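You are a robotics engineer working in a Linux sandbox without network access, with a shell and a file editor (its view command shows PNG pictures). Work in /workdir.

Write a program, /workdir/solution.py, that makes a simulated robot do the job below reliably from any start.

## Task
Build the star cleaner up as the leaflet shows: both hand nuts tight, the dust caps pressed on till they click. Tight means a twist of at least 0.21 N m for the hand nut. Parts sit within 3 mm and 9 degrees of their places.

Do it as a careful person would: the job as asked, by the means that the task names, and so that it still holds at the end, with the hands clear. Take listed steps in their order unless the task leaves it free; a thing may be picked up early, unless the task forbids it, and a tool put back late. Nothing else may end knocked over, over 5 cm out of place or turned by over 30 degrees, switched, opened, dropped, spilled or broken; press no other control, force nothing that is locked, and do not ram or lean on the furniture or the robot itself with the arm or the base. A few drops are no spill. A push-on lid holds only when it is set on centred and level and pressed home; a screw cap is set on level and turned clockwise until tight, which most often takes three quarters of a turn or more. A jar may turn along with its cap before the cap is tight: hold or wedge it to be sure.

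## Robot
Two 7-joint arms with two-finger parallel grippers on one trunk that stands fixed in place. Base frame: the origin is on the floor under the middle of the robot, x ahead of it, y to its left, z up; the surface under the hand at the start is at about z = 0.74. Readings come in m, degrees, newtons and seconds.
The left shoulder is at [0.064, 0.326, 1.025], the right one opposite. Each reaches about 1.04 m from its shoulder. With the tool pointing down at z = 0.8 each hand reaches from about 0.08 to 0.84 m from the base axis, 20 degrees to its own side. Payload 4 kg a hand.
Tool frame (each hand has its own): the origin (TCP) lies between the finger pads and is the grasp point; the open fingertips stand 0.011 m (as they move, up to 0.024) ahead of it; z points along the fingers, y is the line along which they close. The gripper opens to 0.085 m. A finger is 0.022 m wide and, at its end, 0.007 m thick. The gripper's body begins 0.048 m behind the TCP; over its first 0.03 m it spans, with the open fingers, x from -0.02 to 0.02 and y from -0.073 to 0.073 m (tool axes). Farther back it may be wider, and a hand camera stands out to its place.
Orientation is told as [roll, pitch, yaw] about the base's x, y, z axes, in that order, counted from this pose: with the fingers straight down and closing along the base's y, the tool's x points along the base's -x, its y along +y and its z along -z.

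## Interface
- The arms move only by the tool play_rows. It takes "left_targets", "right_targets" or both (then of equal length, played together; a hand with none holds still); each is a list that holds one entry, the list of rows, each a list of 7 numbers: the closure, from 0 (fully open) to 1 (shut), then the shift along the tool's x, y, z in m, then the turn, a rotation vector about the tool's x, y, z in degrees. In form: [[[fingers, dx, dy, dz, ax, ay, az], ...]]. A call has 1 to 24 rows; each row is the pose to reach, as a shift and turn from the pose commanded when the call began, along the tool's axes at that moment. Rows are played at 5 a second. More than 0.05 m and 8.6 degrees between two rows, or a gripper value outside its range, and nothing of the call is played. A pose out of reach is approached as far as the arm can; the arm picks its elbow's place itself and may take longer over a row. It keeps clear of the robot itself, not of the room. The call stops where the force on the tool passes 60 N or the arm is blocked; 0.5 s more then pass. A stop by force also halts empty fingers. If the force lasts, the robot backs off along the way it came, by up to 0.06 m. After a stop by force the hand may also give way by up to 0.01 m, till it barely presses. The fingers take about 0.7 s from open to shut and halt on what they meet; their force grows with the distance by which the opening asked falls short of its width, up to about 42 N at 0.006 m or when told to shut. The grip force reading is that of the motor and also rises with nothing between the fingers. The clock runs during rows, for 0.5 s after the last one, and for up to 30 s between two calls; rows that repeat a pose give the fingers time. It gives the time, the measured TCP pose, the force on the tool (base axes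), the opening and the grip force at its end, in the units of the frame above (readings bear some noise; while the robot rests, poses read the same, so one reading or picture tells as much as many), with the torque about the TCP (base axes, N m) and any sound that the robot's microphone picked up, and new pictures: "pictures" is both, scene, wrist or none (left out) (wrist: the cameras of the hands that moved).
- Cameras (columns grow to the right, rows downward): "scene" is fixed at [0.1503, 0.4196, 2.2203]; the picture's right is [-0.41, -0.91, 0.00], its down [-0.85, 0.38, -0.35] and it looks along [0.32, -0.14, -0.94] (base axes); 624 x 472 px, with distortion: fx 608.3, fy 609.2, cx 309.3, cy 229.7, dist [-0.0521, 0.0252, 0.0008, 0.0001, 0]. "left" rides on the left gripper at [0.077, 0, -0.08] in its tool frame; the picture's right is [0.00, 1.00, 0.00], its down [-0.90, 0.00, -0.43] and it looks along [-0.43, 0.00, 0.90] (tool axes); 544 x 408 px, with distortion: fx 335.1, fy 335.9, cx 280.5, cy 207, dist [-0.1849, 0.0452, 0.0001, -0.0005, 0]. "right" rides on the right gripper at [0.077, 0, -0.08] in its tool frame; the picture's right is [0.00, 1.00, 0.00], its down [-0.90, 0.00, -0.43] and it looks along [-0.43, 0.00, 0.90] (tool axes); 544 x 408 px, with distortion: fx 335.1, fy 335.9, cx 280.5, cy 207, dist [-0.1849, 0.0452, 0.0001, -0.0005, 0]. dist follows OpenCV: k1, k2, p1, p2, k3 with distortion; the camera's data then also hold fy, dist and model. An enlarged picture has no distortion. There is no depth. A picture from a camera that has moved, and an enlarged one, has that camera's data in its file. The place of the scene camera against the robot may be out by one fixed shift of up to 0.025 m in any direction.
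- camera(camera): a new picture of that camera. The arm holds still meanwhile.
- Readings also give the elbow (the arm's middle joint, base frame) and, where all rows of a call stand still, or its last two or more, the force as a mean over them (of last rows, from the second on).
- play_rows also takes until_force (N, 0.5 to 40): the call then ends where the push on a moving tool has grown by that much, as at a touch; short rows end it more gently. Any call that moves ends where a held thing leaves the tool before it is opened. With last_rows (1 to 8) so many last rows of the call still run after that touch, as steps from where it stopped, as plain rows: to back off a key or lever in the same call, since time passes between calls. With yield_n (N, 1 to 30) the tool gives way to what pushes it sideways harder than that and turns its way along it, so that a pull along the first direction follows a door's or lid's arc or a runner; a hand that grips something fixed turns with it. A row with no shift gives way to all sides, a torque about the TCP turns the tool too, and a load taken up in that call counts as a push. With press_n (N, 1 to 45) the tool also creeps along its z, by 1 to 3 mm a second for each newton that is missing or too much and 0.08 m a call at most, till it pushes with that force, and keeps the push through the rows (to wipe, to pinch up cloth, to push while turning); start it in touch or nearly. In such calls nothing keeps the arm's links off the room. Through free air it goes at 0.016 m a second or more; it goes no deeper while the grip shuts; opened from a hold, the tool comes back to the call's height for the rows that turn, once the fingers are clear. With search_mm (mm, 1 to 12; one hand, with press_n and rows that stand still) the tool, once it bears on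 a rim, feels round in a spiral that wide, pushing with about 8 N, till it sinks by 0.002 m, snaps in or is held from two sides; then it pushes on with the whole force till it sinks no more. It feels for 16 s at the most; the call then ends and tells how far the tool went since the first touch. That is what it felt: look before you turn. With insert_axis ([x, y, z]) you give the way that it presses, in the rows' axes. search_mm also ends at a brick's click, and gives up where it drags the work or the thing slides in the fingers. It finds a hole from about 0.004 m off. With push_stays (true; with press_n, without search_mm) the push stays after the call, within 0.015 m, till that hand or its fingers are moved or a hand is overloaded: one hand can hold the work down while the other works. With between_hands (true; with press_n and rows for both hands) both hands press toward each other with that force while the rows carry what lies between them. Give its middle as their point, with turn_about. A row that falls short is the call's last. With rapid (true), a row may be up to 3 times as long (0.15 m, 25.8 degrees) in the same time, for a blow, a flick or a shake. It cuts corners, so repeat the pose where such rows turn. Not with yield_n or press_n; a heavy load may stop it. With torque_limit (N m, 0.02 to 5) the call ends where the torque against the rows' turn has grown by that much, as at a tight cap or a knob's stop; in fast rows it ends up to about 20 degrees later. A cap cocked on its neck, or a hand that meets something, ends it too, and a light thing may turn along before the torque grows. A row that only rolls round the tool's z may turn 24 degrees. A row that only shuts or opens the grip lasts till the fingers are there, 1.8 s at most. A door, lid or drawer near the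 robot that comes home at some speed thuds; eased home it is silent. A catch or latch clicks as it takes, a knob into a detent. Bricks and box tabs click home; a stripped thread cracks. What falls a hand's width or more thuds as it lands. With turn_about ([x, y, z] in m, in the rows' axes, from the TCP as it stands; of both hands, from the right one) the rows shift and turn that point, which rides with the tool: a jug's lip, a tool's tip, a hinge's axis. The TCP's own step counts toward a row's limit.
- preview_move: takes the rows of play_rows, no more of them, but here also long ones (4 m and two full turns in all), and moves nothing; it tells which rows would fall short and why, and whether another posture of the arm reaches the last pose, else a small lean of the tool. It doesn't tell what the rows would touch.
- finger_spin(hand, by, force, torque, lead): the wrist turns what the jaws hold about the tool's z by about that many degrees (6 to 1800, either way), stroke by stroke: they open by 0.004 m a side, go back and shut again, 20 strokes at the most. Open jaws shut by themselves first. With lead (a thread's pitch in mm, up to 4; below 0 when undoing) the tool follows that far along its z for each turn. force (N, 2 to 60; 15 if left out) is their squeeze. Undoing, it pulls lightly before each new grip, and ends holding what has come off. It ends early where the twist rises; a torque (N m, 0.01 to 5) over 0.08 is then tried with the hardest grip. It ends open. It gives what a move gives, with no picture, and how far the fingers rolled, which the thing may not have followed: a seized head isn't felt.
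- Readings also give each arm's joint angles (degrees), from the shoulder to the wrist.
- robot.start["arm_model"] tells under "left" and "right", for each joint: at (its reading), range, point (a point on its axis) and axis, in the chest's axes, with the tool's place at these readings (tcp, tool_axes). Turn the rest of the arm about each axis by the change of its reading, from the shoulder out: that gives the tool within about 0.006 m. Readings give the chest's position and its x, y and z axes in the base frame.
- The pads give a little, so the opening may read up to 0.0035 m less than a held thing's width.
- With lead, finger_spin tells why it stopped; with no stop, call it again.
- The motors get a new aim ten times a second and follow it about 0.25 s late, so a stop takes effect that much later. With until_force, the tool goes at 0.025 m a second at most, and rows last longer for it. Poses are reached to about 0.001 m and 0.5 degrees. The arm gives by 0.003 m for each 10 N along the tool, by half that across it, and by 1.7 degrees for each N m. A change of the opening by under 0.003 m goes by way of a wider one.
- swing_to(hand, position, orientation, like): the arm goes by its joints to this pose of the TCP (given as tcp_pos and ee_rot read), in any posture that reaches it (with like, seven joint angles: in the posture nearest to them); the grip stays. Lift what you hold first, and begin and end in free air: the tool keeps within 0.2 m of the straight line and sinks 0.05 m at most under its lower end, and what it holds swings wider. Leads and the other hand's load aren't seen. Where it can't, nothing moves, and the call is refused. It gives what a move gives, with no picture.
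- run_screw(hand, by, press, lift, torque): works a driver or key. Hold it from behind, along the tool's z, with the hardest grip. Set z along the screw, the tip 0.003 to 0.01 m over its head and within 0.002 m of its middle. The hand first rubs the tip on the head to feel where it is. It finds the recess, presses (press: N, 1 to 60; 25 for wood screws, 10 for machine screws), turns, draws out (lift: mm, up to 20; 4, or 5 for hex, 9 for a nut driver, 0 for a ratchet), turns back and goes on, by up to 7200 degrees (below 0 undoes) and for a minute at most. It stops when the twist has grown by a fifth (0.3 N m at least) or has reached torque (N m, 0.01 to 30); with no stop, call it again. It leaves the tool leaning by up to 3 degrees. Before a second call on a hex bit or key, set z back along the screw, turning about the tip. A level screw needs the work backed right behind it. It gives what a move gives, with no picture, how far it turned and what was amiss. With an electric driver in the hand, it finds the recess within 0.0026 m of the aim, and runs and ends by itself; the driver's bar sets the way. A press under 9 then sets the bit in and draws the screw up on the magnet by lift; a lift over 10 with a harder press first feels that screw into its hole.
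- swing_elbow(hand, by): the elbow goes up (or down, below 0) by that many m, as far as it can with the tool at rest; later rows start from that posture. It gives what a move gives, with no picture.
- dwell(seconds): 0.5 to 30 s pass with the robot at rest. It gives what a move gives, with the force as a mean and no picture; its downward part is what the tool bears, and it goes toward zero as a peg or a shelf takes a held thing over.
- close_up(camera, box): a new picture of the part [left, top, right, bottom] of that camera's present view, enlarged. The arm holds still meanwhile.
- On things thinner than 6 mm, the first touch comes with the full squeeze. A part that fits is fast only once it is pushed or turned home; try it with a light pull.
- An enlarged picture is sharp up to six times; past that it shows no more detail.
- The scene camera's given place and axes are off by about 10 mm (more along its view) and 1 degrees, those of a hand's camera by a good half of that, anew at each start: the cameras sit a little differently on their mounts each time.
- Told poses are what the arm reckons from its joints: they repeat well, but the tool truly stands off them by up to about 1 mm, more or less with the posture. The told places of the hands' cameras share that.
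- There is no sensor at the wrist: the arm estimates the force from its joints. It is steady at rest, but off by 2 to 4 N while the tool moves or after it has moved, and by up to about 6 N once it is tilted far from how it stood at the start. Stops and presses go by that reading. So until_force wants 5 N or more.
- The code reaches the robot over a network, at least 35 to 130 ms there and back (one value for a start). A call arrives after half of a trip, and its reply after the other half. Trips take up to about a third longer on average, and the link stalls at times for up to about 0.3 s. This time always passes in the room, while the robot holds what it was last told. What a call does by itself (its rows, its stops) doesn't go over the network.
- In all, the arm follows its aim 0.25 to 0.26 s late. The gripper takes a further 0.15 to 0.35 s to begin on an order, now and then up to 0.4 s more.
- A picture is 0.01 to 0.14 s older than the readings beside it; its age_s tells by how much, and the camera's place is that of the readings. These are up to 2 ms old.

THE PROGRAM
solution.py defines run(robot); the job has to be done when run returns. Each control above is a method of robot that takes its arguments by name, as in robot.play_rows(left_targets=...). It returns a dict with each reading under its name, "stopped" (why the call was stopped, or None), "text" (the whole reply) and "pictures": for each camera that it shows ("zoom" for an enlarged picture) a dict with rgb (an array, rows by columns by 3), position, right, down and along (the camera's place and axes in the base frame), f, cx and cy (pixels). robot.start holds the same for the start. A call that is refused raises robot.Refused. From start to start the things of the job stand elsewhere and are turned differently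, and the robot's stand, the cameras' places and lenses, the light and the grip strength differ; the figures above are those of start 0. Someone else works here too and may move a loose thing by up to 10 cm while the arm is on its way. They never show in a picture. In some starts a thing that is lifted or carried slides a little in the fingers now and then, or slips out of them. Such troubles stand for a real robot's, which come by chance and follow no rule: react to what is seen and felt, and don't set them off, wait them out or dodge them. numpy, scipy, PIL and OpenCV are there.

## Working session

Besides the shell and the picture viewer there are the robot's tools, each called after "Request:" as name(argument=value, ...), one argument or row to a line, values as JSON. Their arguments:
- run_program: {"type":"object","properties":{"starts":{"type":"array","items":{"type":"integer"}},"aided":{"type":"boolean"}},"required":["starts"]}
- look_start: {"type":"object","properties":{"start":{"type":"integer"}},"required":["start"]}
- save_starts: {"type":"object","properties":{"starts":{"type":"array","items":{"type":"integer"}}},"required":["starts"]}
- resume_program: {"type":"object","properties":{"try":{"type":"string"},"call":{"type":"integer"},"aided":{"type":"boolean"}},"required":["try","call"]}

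Start 0 reads:
t: 0.0
left_tcp_pos: [0.4621, 0.2873, 1.0983]
left_ee_rot: [0.0, -0.1, 0.1]
left_contact_force: [0.0, 0.0, 0.0]
left_torque: [0.0, 0.0, 0.0]
left_opening: 0.0851
left_grasp_force: 0.0
left_joint angles: [133.0, -37.1, 85.5, 84.3, 37.4, 97.2, 136.8]
left_elbow: [0.2382, 0.5039, 1.364]
right_tcp_pos: [0.4492, -0.1005, 1.0577]
right_ee_rot: [0.0, 0.0, -0.1]
right_contact_force: [0.0, 0.0, 0.0]
right_torque: [0.0, 0.0, 0.0]
right_opening: 0.0851
right_grasp_force: 0.1
right_joint angles: [15.6, 21.3, -22.0, 79.6, 7.9, 80.6, 142.4]
right_elbow: [0.207, -0.295, 1.418]
chest position: [0.0001, -0.0, 1.025]
chest axes: [[1.0, 0.0, 0.0], [0.0, 1.0, 0.0], [0.0, 0.0, 1.0]]
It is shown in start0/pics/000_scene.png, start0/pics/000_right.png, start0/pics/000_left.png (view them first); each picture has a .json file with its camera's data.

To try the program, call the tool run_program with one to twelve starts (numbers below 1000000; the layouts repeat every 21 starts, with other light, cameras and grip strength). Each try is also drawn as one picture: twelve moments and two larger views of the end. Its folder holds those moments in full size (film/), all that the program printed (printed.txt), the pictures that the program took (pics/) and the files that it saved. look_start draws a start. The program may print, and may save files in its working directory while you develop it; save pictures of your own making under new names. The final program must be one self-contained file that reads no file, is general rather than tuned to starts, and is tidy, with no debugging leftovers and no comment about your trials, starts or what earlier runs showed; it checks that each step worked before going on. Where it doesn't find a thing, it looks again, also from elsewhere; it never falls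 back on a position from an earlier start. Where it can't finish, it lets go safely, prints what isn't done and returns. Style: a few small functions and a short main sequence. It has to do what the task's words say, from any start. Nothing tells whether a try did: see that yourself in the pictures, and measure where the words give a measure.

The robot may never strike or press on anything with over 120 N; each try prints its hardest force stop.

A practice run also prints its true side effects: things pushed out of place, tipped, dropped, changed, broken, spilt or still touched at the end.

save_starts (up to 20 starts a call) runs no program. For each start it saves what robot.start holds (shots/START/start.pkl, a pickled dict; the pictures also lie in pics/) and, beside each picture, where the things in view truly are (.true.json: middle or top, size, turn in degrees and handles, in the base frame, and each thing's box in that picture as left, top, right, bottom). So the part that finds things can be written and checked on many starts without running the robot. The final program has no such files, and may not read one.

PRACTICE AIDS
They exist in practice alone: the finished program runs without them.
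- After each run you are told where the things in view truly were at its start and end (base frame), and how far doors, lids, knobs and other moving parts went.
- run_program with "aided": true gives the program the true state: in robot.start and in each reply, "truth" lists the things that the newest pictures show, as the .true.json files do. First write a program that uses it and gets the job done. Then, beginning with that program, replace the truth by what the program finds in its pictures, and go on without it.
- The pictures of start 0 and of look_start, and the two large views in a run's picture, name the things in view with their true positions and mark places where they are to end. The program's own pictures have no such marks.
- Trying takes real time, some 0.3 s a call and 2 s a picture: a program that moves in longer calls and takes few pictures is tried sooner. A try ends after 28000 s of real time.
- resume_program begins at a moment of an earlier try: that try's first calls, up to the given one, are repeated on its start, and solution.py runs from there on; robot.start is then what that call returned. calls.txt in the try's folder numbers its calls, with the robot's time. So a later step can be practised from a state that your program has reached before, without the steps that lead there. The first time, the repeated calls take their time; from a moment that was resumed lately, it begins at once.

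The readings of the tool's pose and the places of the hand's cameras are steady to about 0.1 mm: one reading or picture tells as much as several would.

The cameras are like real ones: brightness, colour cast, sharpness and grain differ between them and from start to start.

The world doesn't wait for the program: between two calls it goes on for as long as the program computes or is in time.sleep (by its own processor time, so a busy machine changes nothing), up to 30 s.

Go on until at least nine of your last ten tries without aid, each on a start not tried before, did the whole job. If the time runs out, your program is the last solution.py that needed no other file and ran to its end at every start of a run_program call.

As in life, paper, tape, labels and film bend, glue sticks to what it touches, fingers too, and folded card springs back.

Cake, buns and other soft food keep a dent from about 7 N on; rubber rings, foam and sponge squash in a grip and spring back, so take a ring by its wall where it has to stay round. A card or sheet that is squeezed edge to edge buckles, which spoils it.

```bash
cd /workdir; ls -laR . | head -50; cat start0/pics/*.json; nproc; python3 -c "import numpy, scipy, cv2, PIL; print(numpy.__version__, scipy.__version__, cv2.__version__)"; pip list 2>/dev/null
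```

```text
.:
total 16
drwxr-xr-x  4 agent agent 4096 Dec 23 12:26 .
drwxr-xr-x 22 root  root  4096 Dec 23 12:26 ..
drwxr-xr-x  2 agent agent 4096 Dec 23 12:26 pics
drwxr-xr-x  3 agent agent 4096 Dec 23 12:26 start0

./pics:
total 8
drwxr-xr-x 2 agent agent 4096 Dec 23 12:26 .
drwxr-xr-x 4 agent agent 4096 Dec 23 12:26 ..

./start0:
total 12
drwxr-xr-x 3 agent agent 4096 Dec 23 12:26 .
drwxr-xr-x 4 agent agent 4096 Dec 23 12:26 ..
drwxr-xr-x 2 agent agent 4096 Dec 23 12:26 pics

./start0/pics:
total 1040
drwxr-xr-x 2 agent agent   4096 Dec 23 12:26 .
drwxr-xr-x 3 agent agent   4096 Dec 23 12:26 ..
-rw-r--r-- 1 agent agent    270 Jan  1  1970 000_left.json
-rw-r--r-- 1 agent agent 356700 Jan  1  1970 000_left.png
-rw-r--r-- 1 agent agent    275 Jan  1  1970 000_right.json
-rw-r--r-- 1 agent agent 272359 Jan  1  1970 000_right.png
-rw-r--r-- 1 agent agent    276 Jan  1  1970 000_scene.json
-rw-r--r-- 1 agent agent 407642 Jan  1  1970 000_scene.png
{"position": [0.385, 0.2869, 1.1785], "right": [-0.0024, 1.0, -0.0008], "down": [0.901, 0.0025, 0.434], "along": [0.434, 0.0003, -0.901], "f": 335.1, "cx": 280.5, "cy": 207.0, "fy": 335.9, "dist": [-0.1849, 0.0452, 0.0001, -0.0005, 0], "model": "radial", "age_s": 0.041}{"position": [0.3709, -0.1009, 1.1378], "right": [-0.0004, 1.0, 0.0001], "down": [0.9019, 0.0004, 0.4321], "along": [0.4321, 0.0002, -0.9019], "f": 335.1, "cx": 280.5, "cy": 207.0, "fy": 335.9, "dist": [-0.1849, 0.0452, 0.0001, -0.0005, 0], "model": "radial", "age_s": 0.032}{"position": [0.1503, 0.4196, 2.2203], "right": [-0.4107, -0.9118, 0.0], "down": [-0.8541, 0.3847, -0.3501], "along": [0.3192, -0.1438, -0.9367], "f": 608.3, "cx": 309.3, "cy": 229.7, "fy": 609.2, "dist": [-0.0521, 0.0252, 0.0008, 0.0001, 0], "model": "radial", "age_s": 0.08}2
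2.3.5 1.16.1 4.12.0
```

View /workdir/start0/pics/000_scene.png

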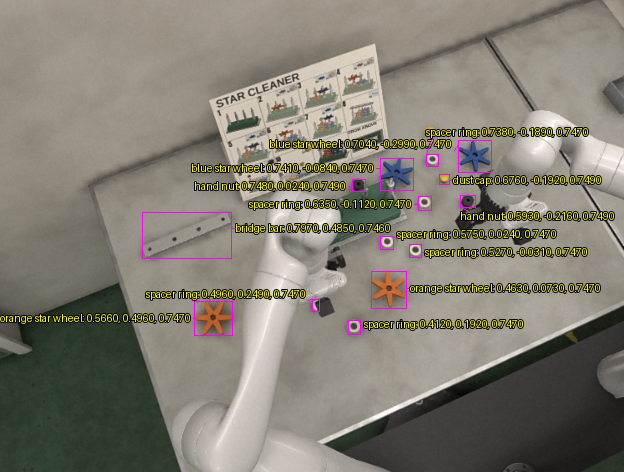

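View /workdir/start0/pics/000_right.png

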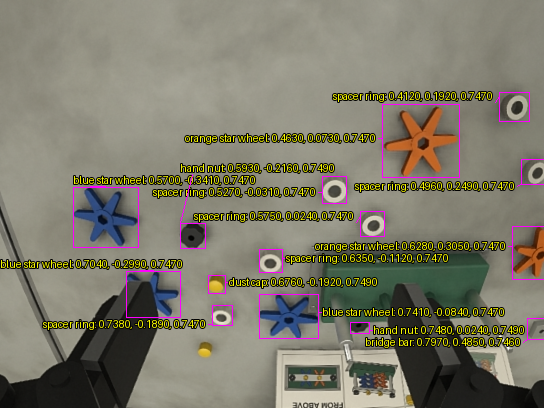

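View /workdir/start0/pics/000_left.png

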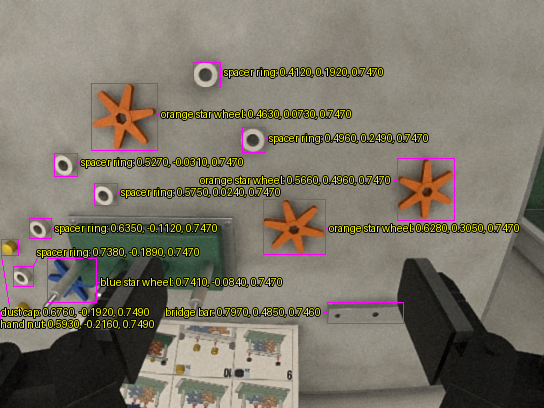

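Request:
save_starts(
  starts=[0,1,2,3,4,5,6,7,8,9,10],
)

```text
shots/0: start.pkl, pics/000_scene.true.json, pics/000_right.true.json, pics/000_left.true.json
shots/1: start.pkl, pics/000_scene.true.json, pics/000_right.true.json, pics/000_left.true.json
shots/2: start.pkl, pics/000_scene.true.json, pics/000_right.true.json, pics/000_left.true.json
shots/3: start.pkl, pics/000_scene.true.json, pics/000_right.true.json, pics/000_left.true.json
shots/4: start.pkl, pics/000_scene.true.json, pics/000_right.true.json, pics/000_left.true.json
shots/5: start.pkl, pics/000_scene.true.json, pics/000_right.true.json, pics/000_left.true.json
shots/6: start.pkl, pics/000_scene.true.json, pics/000_right.true.json, pics/000_left.true.json
shots/7: start.pkl, pics/000_scene.true.json, pics/000_right.true.json, pics/000_left.true.json
shots/8: start.pkl, pics/000_scene.true.json, pics/000_right.true.json, pics/000_left.true.json
shots/9: start.pkl, pics/000_scene.true.json, pics/000_right.true.json, pics/000_left.true.json
shots/10: start.pkl, pics/000_scene.true.json, pics/000_right.true.json, pics/000_left.true.json
```

```bash
cd /workdir; cat > solution.py <<'EOF'
import numpy as np
from PIL import Image
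def run(robot):
    print({k:(v if k not in('pictures',) else list(v)) for k,v in robot.start.items()})
    print([m for m in dir(robot) if not m.startswith('_')])
    for i,box in enumerate([[200,30,400,180],[210,70,310,150],[290,40,390,120],[290,100,390,180],[215,120,315,200],[320,150,430,250]]):
        r=robot.close_up(camera='scene',box=box)
        print(r['text'])
        p=r['pictures']['zoom']
        print({k:v for k,v in p.items() if k!='rgb'}, p['rgb'].shape)
EOF
```

```text
(no output)
```

Request:
run_program(
  starts=[0],
  aided=true,
)

```text
start 0: the program ran to its end; ended at 0 s after 6 calls; force stops 0; side effects: none; picture: runs/002_start0/film.png
truly, at the start (base frame, m): orange star wheel middle [0.463, 0.073, 0.747], turned 159.0 degrees; spacer ring middle [0.635, -0.112, 0.747], turned 141.0 degrees; blue star wheel middle [0.704, -0.299, 0.747], turned 157.0 degrees; spacer ring middle [0.496, 0.249, 0.747], turned 98.0 degrees; orange star wheel middle [0.628, 0.305, 0.747], turned 17.0 degrees; spacer ring middle [0.412, 0.192, 0.747], turned 22.0 degrees; blue star wheel middle [0.741, -0.084, 0.747], turned 23.0 degrees; spacer ring middle [0.575, 0.024, 0.747], turned -41.0 degrees; orange star wheel middle [0.566, 0.496, 0.747], turned 8.0 degrees; spacer ring middle [0.738, -0.189, 0.747], turned -17.0 degrees; blue star wheel middle [0.57, -0.341, 0.747], turned -158.0 degrees; spacer ring middle [0.527, -0.031, 0.747], turned 83.0 degrees; bridge bar middle [0.797, 0.485, 0.746], turned -89.0 degrees; hand nut middle [0.748, 0.024, 0.749], turned -96.0 degrees; dust cap middle [0.676, -0.192, 0.749], turned -104.0 degrees; hand nut middle [0.593, -0.216, 0.749], turned 67.0 degrees
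truly, at the end (base frame, m): orange star wheel middle [0.463, 0.073, 0.747], turned 159.0 degrees; spacer ring middle [0.635, -0.112, 0.747], turned 141.0 degrees; blue star wheel middle [0.704, -0.299, 0.747], turned 157.0 degrees; spacer ring middle [0.496, 0.249, 0.747], turned 98.0 degrees; orange star wheel middle [0.628, 0.305, 0.747], turned 17.0 degrees; spacer ring middle [0.412, 0.192, 0.747], turned 22.0 degrees; blue star wheel middle [0.741, -0.084, 0.747], turned 23.0 degrees; spacer ring middle [0.575, 0.024, 0.747], turned -41.0 degrees; orange star wheel middle [0.566, 0.496, 0.747], turned 8.0 degrees; spacer ring middle [0.738, -0.189, 0.747], turned -17.0 degrees; blue star wheel middle [0.57, -0.341, 0.747], turned -158.0 degrees; spacer ring middle [0.527, -0.031, 0.747], turned 83.0 degrees; bridge bar middle [0.797, 0.485, 0.746], turned -89.0 degrees; hand nut middle [0.748, 0.024, 0.749], turned -96.0 degrees; dust cap middle [0.676, -0.192, 0.749], turned -104.0 degrees; hand nut middle [0.593, -0.216, 0.749], turned 67.0 degrees
, 7.91, 80.57, 142.4], 'range': [[-175.0, 175.0], [-126.0, 126.0], [-175.0, 175.0], [2.0, 145.0], [-175.0, 175.0], [-117.0, 117.0], [-175.0, 175.0]], 'point': [[0.06, -0.33, -0.1284], [0.0614, -0.3352, 0.0], [0.1369, -0.3207, 0.196], [0.2069, -0.295, 0.3928], [0.3661, -0.1646, 0.3597], [0.4489, -0.1008, 0.3424], [0.4488, -0.1005, 0.1749]], 'axis': [[0.0, 0.0, 1.0], [-0.2691, 0.9631, 0.0], [-0.3504, -0.0979, -0.9315], [-0.5858, 0.7989, 0.1364], [-0.7822, -0.6013, 0.1631], [-0.6094, 0.7929, 0.0005], [-0.0003, -0.0009, 1.0]], 'slides': [False, False, False, False, False, False, False], 'tcp': [0.4489, -0.1004, 0.0329], 'tool_axes': [[-1.0, 0.001, -0.0003], [0.001, 1.0, 0.0009], [0.0003, 0.0009, -1.0]]}}}
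['Refused', 'start']
3.10 times; it has an f, cx and cy of its own
{'position': array([0.1503, 0.4196, 2.2203]), 'right': array([-0.4107, -0.9118,  0.    ]), 'down': array([-0.8541,  0.3847, -0.3501]), 'along': array([ 0.3192, -0.1438, -0.9367]), 'f': 1884.0, 'cx': 341.1, 'cy': 623.7, 'age_s': 0.063} (471, 624, 3)
5.84 times; it has an f, cx and cy of its own
{'position': array([0.1503, 0.4196, 2.2203]), 'right': array([-0.4107, -0.9118,  0.    ]), 'down': array([-0.8541,  0.3847, -0.3501]), 'along': array([ 0.3192, -0.1438, -0.9367]), 'f': 3552.8, 'cx': 601.5, 'cy': 936.4, 'age_s': 0.046} (471, 624, 3)
5.82 times; it has an f, cx and cy of its own
{'position': array([0.1503, 0.4196, 2.2203]), 'right': array([-0.4107, -0.9118,  0.    ]), 'down': array([-0.8541,  0.3847, -0.3501]), 'along': array([ 0.3192, -0.1438, -0.9367]), 'f': 3541.8, 'cx': 132.2, 'cy': 1110.0, 'age_s': 0.04} (471, 624, 3)
5.86 times; it has an f, cx and cy of its own
{'position': array([0.1503, 0.4196, 2.2203]), 'right': array([-0.4107, -0.9118,  0.    ]), 'down': array([-0.8541,  0.3847, -0.3501]), 'along': array([ 0.3192, -0.1438, -0.9367]), 'f': 3567.6, 'cx': 131.1, 'cy': 762.5, 'age_s': 0.033} (471, 624, 3)
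5.87 times; it has an f, cx and cy of its own
{'position': array([0.1503, 0.4196, 2.2203]), 'right': array([-0.4107, -0.9118,  0.    ]), 'down': array([-0.8541,  0.3847, -0.3501]), 'along': array([ 0.3192, -0.1438, -0.9367]), 'f': 3571.4, 'cx': 572.8, 'cy': 645.2, 'age_s': 0.083} (471, 624, 3)
4.71 times; it has an f, cx and cy of its own
{'position': array([0.1503, 0.4196, 2.2203]), 'right': array([-0.4107, -0.9118,  0.    ]), 'down': array([-0.8541,  0.3847, -0.3501]), 'along': array([ 0.3192, -0.1438, -0.9367]), 'f': 2863.1, 'cx': 1.8, 'cy': 375.7, 'age_s': 0.066} (471, 624, 3)
```

```bash
cd /workdir; ls -R runs/002_start0; cat runs/002_start0/printed.txt | head -c 6000; echo; cat shots/0/pics/000_scene.true.json; echo; cat runs/002_start0/calls.txt
```

```text
runs/002_start0:
calls.txt
film
film.png
pics
printed.txt
solution.py

runs/002_start0/film:
00_0s.png
01_0s.png
02_0s.png
03_0s.png
04_0s.png
05_0s.png
06_0s.png
07_0s.png
08_0s.png
09_0s.png
10_0s.png
11_0s.png

runs/002_start0/pics:
000_left.json
000_left.png
000_right.json
000_right.png
000_scene.json
000_scene.png
001_zoom.json
001_zoom.png
002_zoom.json
002_zoom.png
003_zoom.json
003_zoom.png
004_zoom.json
004_zoom.png
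005_zoom.json
005_zoom.png
006_zoom.json
006_zoom.png
{'stopped': None, 'text': 't: 0.0\nleft_tcp_pos: [0.4621, 0.2873, 1.0983]\nleft_ee_rot: [0.0, -0.1, 0.1]\nleft_contact_force: [0.0, 0.0, 0.0]\nleft_torque: [0.0, 0.0, 0.0]\nleft_opening: 0.0851\nleft_grasp_force: 0.0\nleft_joint angles: [133.0, -37.1, 85.5, 84.3, 37.4, 97.2, 136.8]\nleft_elbow: [0.2382, 0.5039, 1.364]\nright_tcp_pos: [0.4492, -0.1005, 1.0577]\nright_ee_rot: [0.0, 0.0, -0.1]\nright_contact_force: [0.0, 0.0, 0.0]\nright_torque: [0.0, 0.0, 0.0]\nright_opening: 0.0851\nright_grasp_force: 0.1\nright_joint angles: [15.6, 21.3, -22.0, 79.6, 7.9, 80.6, 142.4]\nright_elbow: [0.207, -0.295, 1.418]\nchest position: [0.0001, -0.0, 1.025]\nchest axes: [[1.0, 0.0, 0.0], [0.0, 1.0, 0.0], [0.0, 0.0, 1.0]]', 't': 0.0, 'left_tcp_pos': [0.4621, 0.2873, 1.0983], 'left_ee_rot': [0.0, -0.1, 0.1], 'left_contact_force': [0.0, 0.0, 0.0], 'left_torque': [0.0, 0.0, 0.0], 'left_opening': 0.0851, 'left_grasp_force': 0.0, 'left_joint angles': [133.0, -37.1, 85.5, 84.3, 37.4, 97.2, 136.8], 'left_elbow': [0.2382, 0.5039, 1.364], 'right_tcp_pos': [0.4492, -0.1005, 1.0577], 'right_ee_rot': [0.0, 0.0, -0.1], 'right_contact_force': [0.0, 0.0, 0.0], 'right_torque': [0.0, 0.0, 0.0], 'right_opening': 0.0851, 'right_grasp_force': 0.1, 'right_joint angles': [15.6, 21.3, -22.0, 79.6, 7.9, 80.6, 142.4], 'right_elbow': [0.207, -0.295, 1.418], 'chest position': [0.0001, -0.0, 1.025], 'chest axes': [[1.0, 0.0, 0.0], [0.0, 1.0, 0.0], [0.0, 0.0, 1.0]], 'truth': [{'name': 'orange star wheel', 'centre': [0.463, 0.073, 0.747], 'size': [0.092, 0.082, 0.014], 'yaw': 159.0, 'tilt': 0, 'foot_top_z': [0.74, 0.754]}, {'name': 'spacer ring', 'centre': [0.635, -0.112, 0.747], 'size': [0.03, 0.03, 0.014], 'yaw': 141.0, 'tilt': 0, 'foot_top_z': [0.74, 0.754]},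 {'name': 'blue star wheel', 'centre': [0.704, -0.299, 0.747], 'size': [0.092, 0.082, 0.014], 'yaw': 157.0, 'tilt': 0, 'foot_top_z': [0.74, 0.754]}, {'name': 'spacer ring', 'centre': [0.496, 0.249, 0.747], 'size': [0.03, 0.03, 0.014], 'yaw': 98.0, 'tilt': 0, 'foot_top_z': [0.74, 0.754]}, {'name': 'orange star wheel', 'centre': [0.628, 0.305, 0.747], 'size': [0.092, 0.082, 0.014], 'yaw': 17.0, 'tilt': 0, 'foot_top_z': [0.74, 0.754]}, {'name': 'spacer ring', 'centre': [0.412, 0.192, 0.747], 'size': [0.03, 0.03, 0.014], 'yaw': 22.0, 'tilt': 0, 'foot_top_z': [0.74, 0.754]}, {'name': 'blue star wheel', 'centre': [0.741, -0.084, 0.747], 'size': [0.092, 0.082, 0.014], 'yaw': 23.0, 'tilt': 0, 'foot_top_z': [0.74, 0.754]}, {'name': 'spacer ring', 'centre': [0.575, 0.024, 0.747], 'size': [0.03, 0.03, 0.014], 'yaw': -41.0, 'tilt': 0, 'foot_top_z': [0.74, 0.754]}, {'name': 'orange star wheel', 'centre': [0.566, 0.496, 0.747], 'size': [0.092, 0.082, 0.014], 'yaw': 8.0, 'tilt': 0, 'foot_top_z': [0.74, 0.754]}, {'name': 'spacer ring', 'centre': [0.738, -0.189, 0.747], 'size': [0.03, 0.03, 0.014], 'yaw': -17.0, 'tilt': 0, 'foot_top_z': [0.74, 0.754]}, {'name': 'blue star wheel', 'centre': [0.57, -0.341, 0.747], 'size': [0.092, 0.082, 0.014], 'yaw': -158.0, 'tilt': 0, 'foot_top_z': [0.74, 0.754]}, {'name': 'spacer ring', 'centre': [0.527, -0.031, 0.747], 'size': [0.03, 0.03, 0.014], 'yaw': 83.0, 'tilt': 0, 'foot_top_z': [0.74, 0.754]}, {'name': 'bridge bar', 'centre': [0.797, 0.485, 0.746], 'size': [0.232, 0.032, 0.012], 'yaw': -89.0, 'tilt': 0, 'foot_top_z': [0.74, 0.752]}, {'name': 'hand nut', 'centre': [0.748, 0.024, 0.749], 'size': [0.032, 0.032, 0.019], 'yaw': -96.0, 'tilt': 0, 'foot_top_z': [0.74, 0.759]}, {'name': 'dust cap', 'centre': [0.676, -0.192, 0.749], 'size': [0.022, 0.022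, 0.018], 'yaw': -104.0, 'tilt': 0, 'foot_top_z': [0.74, 0.758]}, {'name': 'hand nut', 'centre': [0.593, -0.216, 0.749], 'size': [0.032, 0.032, 0.019], 'yaw': 67.0, 'tilt': 0, 'foot_top_z': [0.74, 0.759]}], 'pictures': ['scene', 'right', 'left'], 'arm_model': {'left': {'at': [133.03, -37.08, 85.49, 84.28, 37.4, 97.18, 136.79], 'range': [[-175.0, 175.0], [-126.0, 126.0], [-175.0, 175.0], [2.0, 145.0], [-175.0, 175.0], [-117.0, 117.0], [-175.0, 175.0]], 'point': [[0.06, 0.33, -0.1284], [0.0639, 0.3263, 0.0], [0.1552, 0.4147, 0.1678], [0.2379, 0.5041, 0.3395], [0.3849, 0.3593, 0.3697], [0.4614, 0.2873, 0.3832], [0.4617, 0.2871, 0.2157]], 'axis': [[0.0, 0.0, -1.0], [0.731, -0.6824, 0.0], [0.4115, 0.4408, 0.7977], [0.6002, 0.5276, -0.6011], [0.7235, -0.6786, 0.1268], [0.6839, 0.7295, 0.0016], [0.0024, 0.0, -1.0]], 'slides': [False, False, False, False, False, False, False], 'tcp': [0.462, 0.2871, 0.0737], 'tool_axes': [[-1.0, -0.0011, -0.0024], [-0.0011, 1.0, 0.0], [0.0024, 0.0, -1.0]]}, 'right': {'at': [15.61, 21.33, -22.01, 79.57, 7.91, 80.57, 142.4], 'range': [[-175.0, 175.0], [-126.0, 126.0], [-175.0, 175.0], [2.0, 145.0], [-175.0, 175.0], [-117.0, 117.0], [-175.0, 175.0]], 'point': [[0.06, -0.33, -0.1284], [0.0614, -0.3352, 0.0], [0.1369, -0.3207, 0.196], [0.2069, -0.295, 0.3928], [0.3661, -0.1646, 0.3597], [0.4489, -0.1008, 0.3424], [0.4488, -0.1005, 0.1749]], 'axis': [[0.0, 0.0, 1.0], [-0.2691, 0.9631, 0.0], [-0.3504, -0.0979, -0.9315], [-0.5858, 0.7989, 0.1364], [-0.7822, -0.6013, 0.1631], [-0.6094, 0.7929, 0.0005], [-0.0003, -0.0009, 1.0]], 'slides': [False, False, False, False, False, False, False], 'tcp': [0.4489, -0.1004, 0.0329], 'tool_axes': [[-1.0, 0.001, -0.0003], [0.001, 1.0, 0.0009], [0.0003, 0.0009, -1.0]]}}}
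['Refused', 'start']
3.10 times; it has an f, cx and cy of its own
{'position': array([0.1503, 0.4196, 2.2203]), 'right': array([-0.4107, -0.9118,  0.    ]), 'down': array([-0.8541,  0.3847, -0.3501]), 'along': array([ 0.3192, -0.1438, -0.9367]), 'f': 1884.0, 'cx': 341.1, 'cy': 623.7, 'age_s': 0.063} (471, 624, 3)
5.84 times; it has an f, cx and cy of its own
{'position': array([0.1503, 0.4196, 2.2203]), 'right': array([-0.4107, -0.9118,  0.    ]), 'down': array([-0.8541,  0.3847, -0.3501]), 'along': array([ 0.3192, -0.1438, -0.9367]), 'f': 3552.8, 'cx': 601.5, 'cy': 936.4, 'age_s': 0.046} (471, 624, 3)
5.82 times; it has an f, cx and cy of its own
{'position': array([0.1503, 0.4196, 2.2203]
{"time_s": 0.0, "things": [{"name": "orange star wheel", "centre": [0.463, 0.073, 0.747], "size": [0.092, 0.082, 0.014], "yaw": 159.0, "tilt": 0, "foot_top_z": [0.74, 0.754], "box": [371, 271, 406, 308]}, {"name": "spacer ring", "centre": [0.635, -0.112, 0.747], "size": [0.03, 0.03, 0.014], "yaw": 141.0, "tilt": 0, "foot_top_z": [0.74, 0.754], "box": [418, 196, 431, 210]}, {"name": "blue star wheel", "centre": [0.704, -0.299, 0.747], "size": [0.092, 0.082, 0.014], "yaw": 157.0, "tilt": 0, "foot_top_z": [0.74, 0.754], "box": [458, 140, 491, 172]}, {"name": "spacer ring", "centre": [0.496, 0.249, 0.747], "size": [0.03, 0.03, 0.014], "yaw": 98.0, "tilt": 0, "foot_top_z": [0.74, 0.754], "box": [312, 299, 319, 311]}, {"name": "orange star wheel", "centre": [0.628, 0.305, 0.747], "size": [0.092, 0.082, 0.014], "yaw": 17.0, "tilt": 0, "foot_top_z": [0.74, 0.754]}, {"name": "spacer ring", "centre": [0.412, 0.192, 0.747], "size": [0.03, 0.03, 0.014], "yaw": 22.0, "tilt": 0, "foot_top_z": [0.74, 0.754], "box": [348, 320, 360, 334]}, {"name": "blue star wheel", "centre": [0.741, -0.084, 0.747],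 "size": [0.092, 0.082, 0.014], "yaw": 23.0, "tilt": 0, "foot_top_z": [0.74, 0.754], "box": [380, 158, 413, 190]}, {"name": "spacer ring", "centre": [0.575, 0.024, 0.747], "size": [0.03, 0.03, 0.014], "yaw": -41.0, "tilt": 0, "foot_top_z": [0.74, 0.754], "box": [380, 236, 393, 249]}, {"name": "orange star wheel", "centre": [0.566, 0.496, 0.747], "size": [0.092, 0.082, 0.014], "yaw": 8.0, "tilt": 0, "foot_top_z": [0.74, 0.754], "box": [194, 301, 232, 335]}, {"name": "spacer ring", "centre": [0.738, -0.189, 0.747], "size": [0.03, 0.03, 0.014], "yaw": -17.0, "tilt": 0, "foot_top_z": [0.74, 0.754], "box": [426, 154, 438, 166]}, {"name": "blue star wheel", "centre": [0.57, -0.341, 0.747], "size": [0.092, 0.082, 0.014], "yaw": -158.0, "tilt": 0, "foot_top_z": [0.74, 0.754]}, {"name": "spacer ring", "centre": [0.527, -0.031, 0.747], "size": [0.03, 0.03, 0.014], "yaw": 83.0, "tilt": 0, "foot_top_z": [0.74, 0.754], "box": [409, 244, 421, 257]}, {"name": "bridge bar", "centre": [0.797, 0.485, 0.746], "size": [0.232, 0.032, 0.012], "yaw": -89.0, "tilt": 0, "foot_top_z": [0.74, 0.752], "box": [142, 212, 231, 258]}, {"name": "hand nut", "centre": [0.748, 0.024, 0.749], "size": [0.032, 0.032, 0.019], "yaw": -96.0, "tilt": 0, "foot_top_z": [0.74, 0.759], "box": [352, 179, 365, 191]}, {"name": "dust cap", "centre": [0.676, -0.192, 0.749], "size": [0.022, 0.022, 0.018], "yaw": -104.0, "tilt": 0, "foot_top_z": [0.74, 0.758], "box": [439, 174, 449, 184]}, {"name": "hand nut", "centre": [0.593, -0.216, 0.749], "size": [0.032, 0.032, 0.019], "yaw": 67.0, "tilt": 0, "foot_top_z": [0.74, 0.759], "box": [460, 195, 475, 207]}]}
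1 0.1 s close_up
2 0.1 s close_up
3 0.2 s close_up
4 0.2 s close_up
5 0.3 s close_up
6 0.3 s close_up
```

View /workdir/runs/002_start0/film.png

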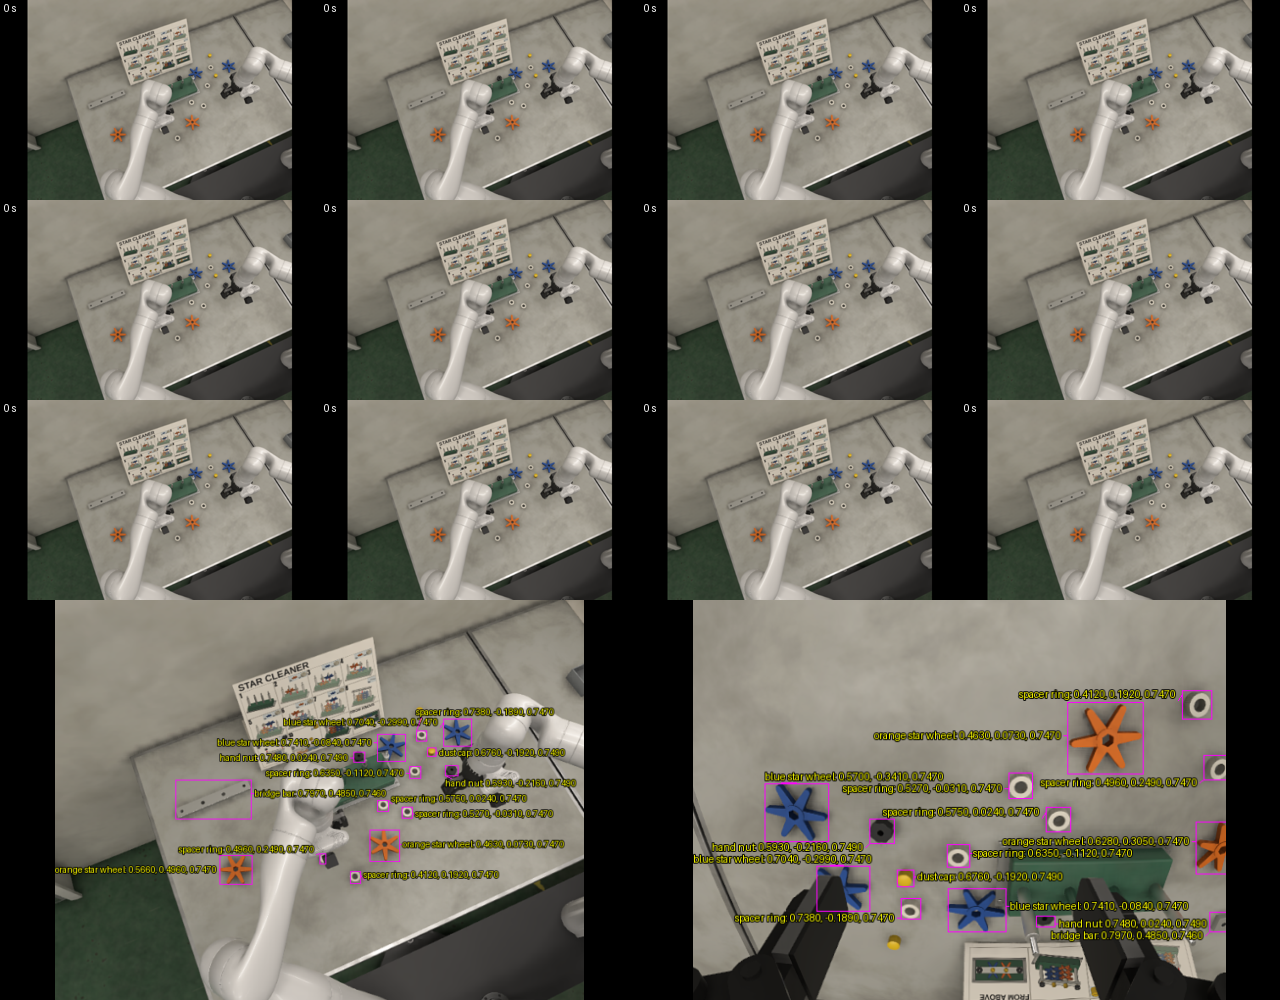

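View /workdir/runs/002_start0/pics/001_zoom.png

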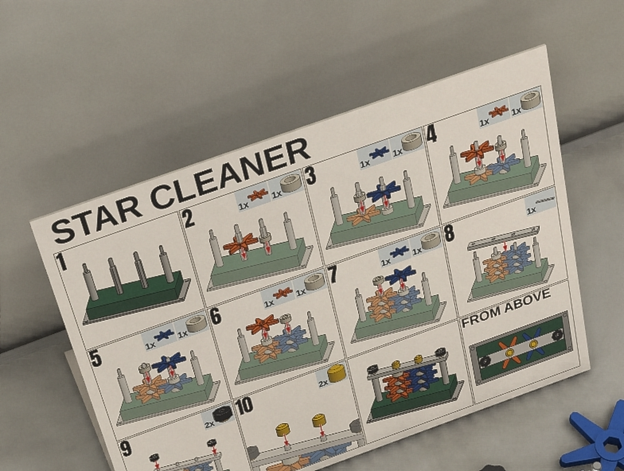

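View /workdir/runs/002_start0/pics/004_zoom.png

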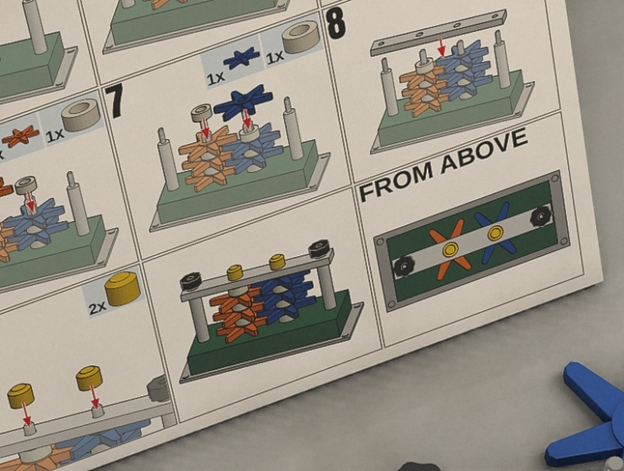

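```bash
cd /workdir; mkdir -p dev; cat > dev/mont.py <<'EOF'
import sys, cv2, numpy as np
def mont(files, out, cols=3, scale=1.0, labels=True):
    ims=[cv2.imread(f) if isinstance(f,str) else f for f in files]
    ims=[cv2.resize(i,None,fx=scale,fy=scale,interpolation=cv2.INTER_AREA if scale<1 else cv2.INTER_CUBIC) for i in ims]
    h=max(i.shape[0] for i in ims); w=max(i.shape[1] for i in ims)
    rows=(len(ims)+cols-1)//cols
    M=np.zeros((rows*h,cols*w,3),np.uint8)
    for k,i in enumerate(ims):
        r,c=divmod(k,cols)
        M[r*h:r*h+i.shape[0],c*w:c*w+i.shape[1]]=i
        if labels and isinstance(files[k],str):
            cv2.putText(M,files[k][-34:],(c*w+3,r*h+12),0,0.4,(0,255,255),1)
    cv2.imwrite(out,M)
if __name__=='__main__':
    mont(sys.argv[4:],sys.argv[1],int(sys.argv[2]),float(sys.argv[3]))
EOF
python3 dev/mont.py dev/m1.png 3 1 shots/{1,2,3,4,5,6}/pics/000_scene.png; python3 dev/mont.py dev/m2.png 2 1 shots/{7,8,9,10}/pics/000_scene.png
```

```text
(no output)
```

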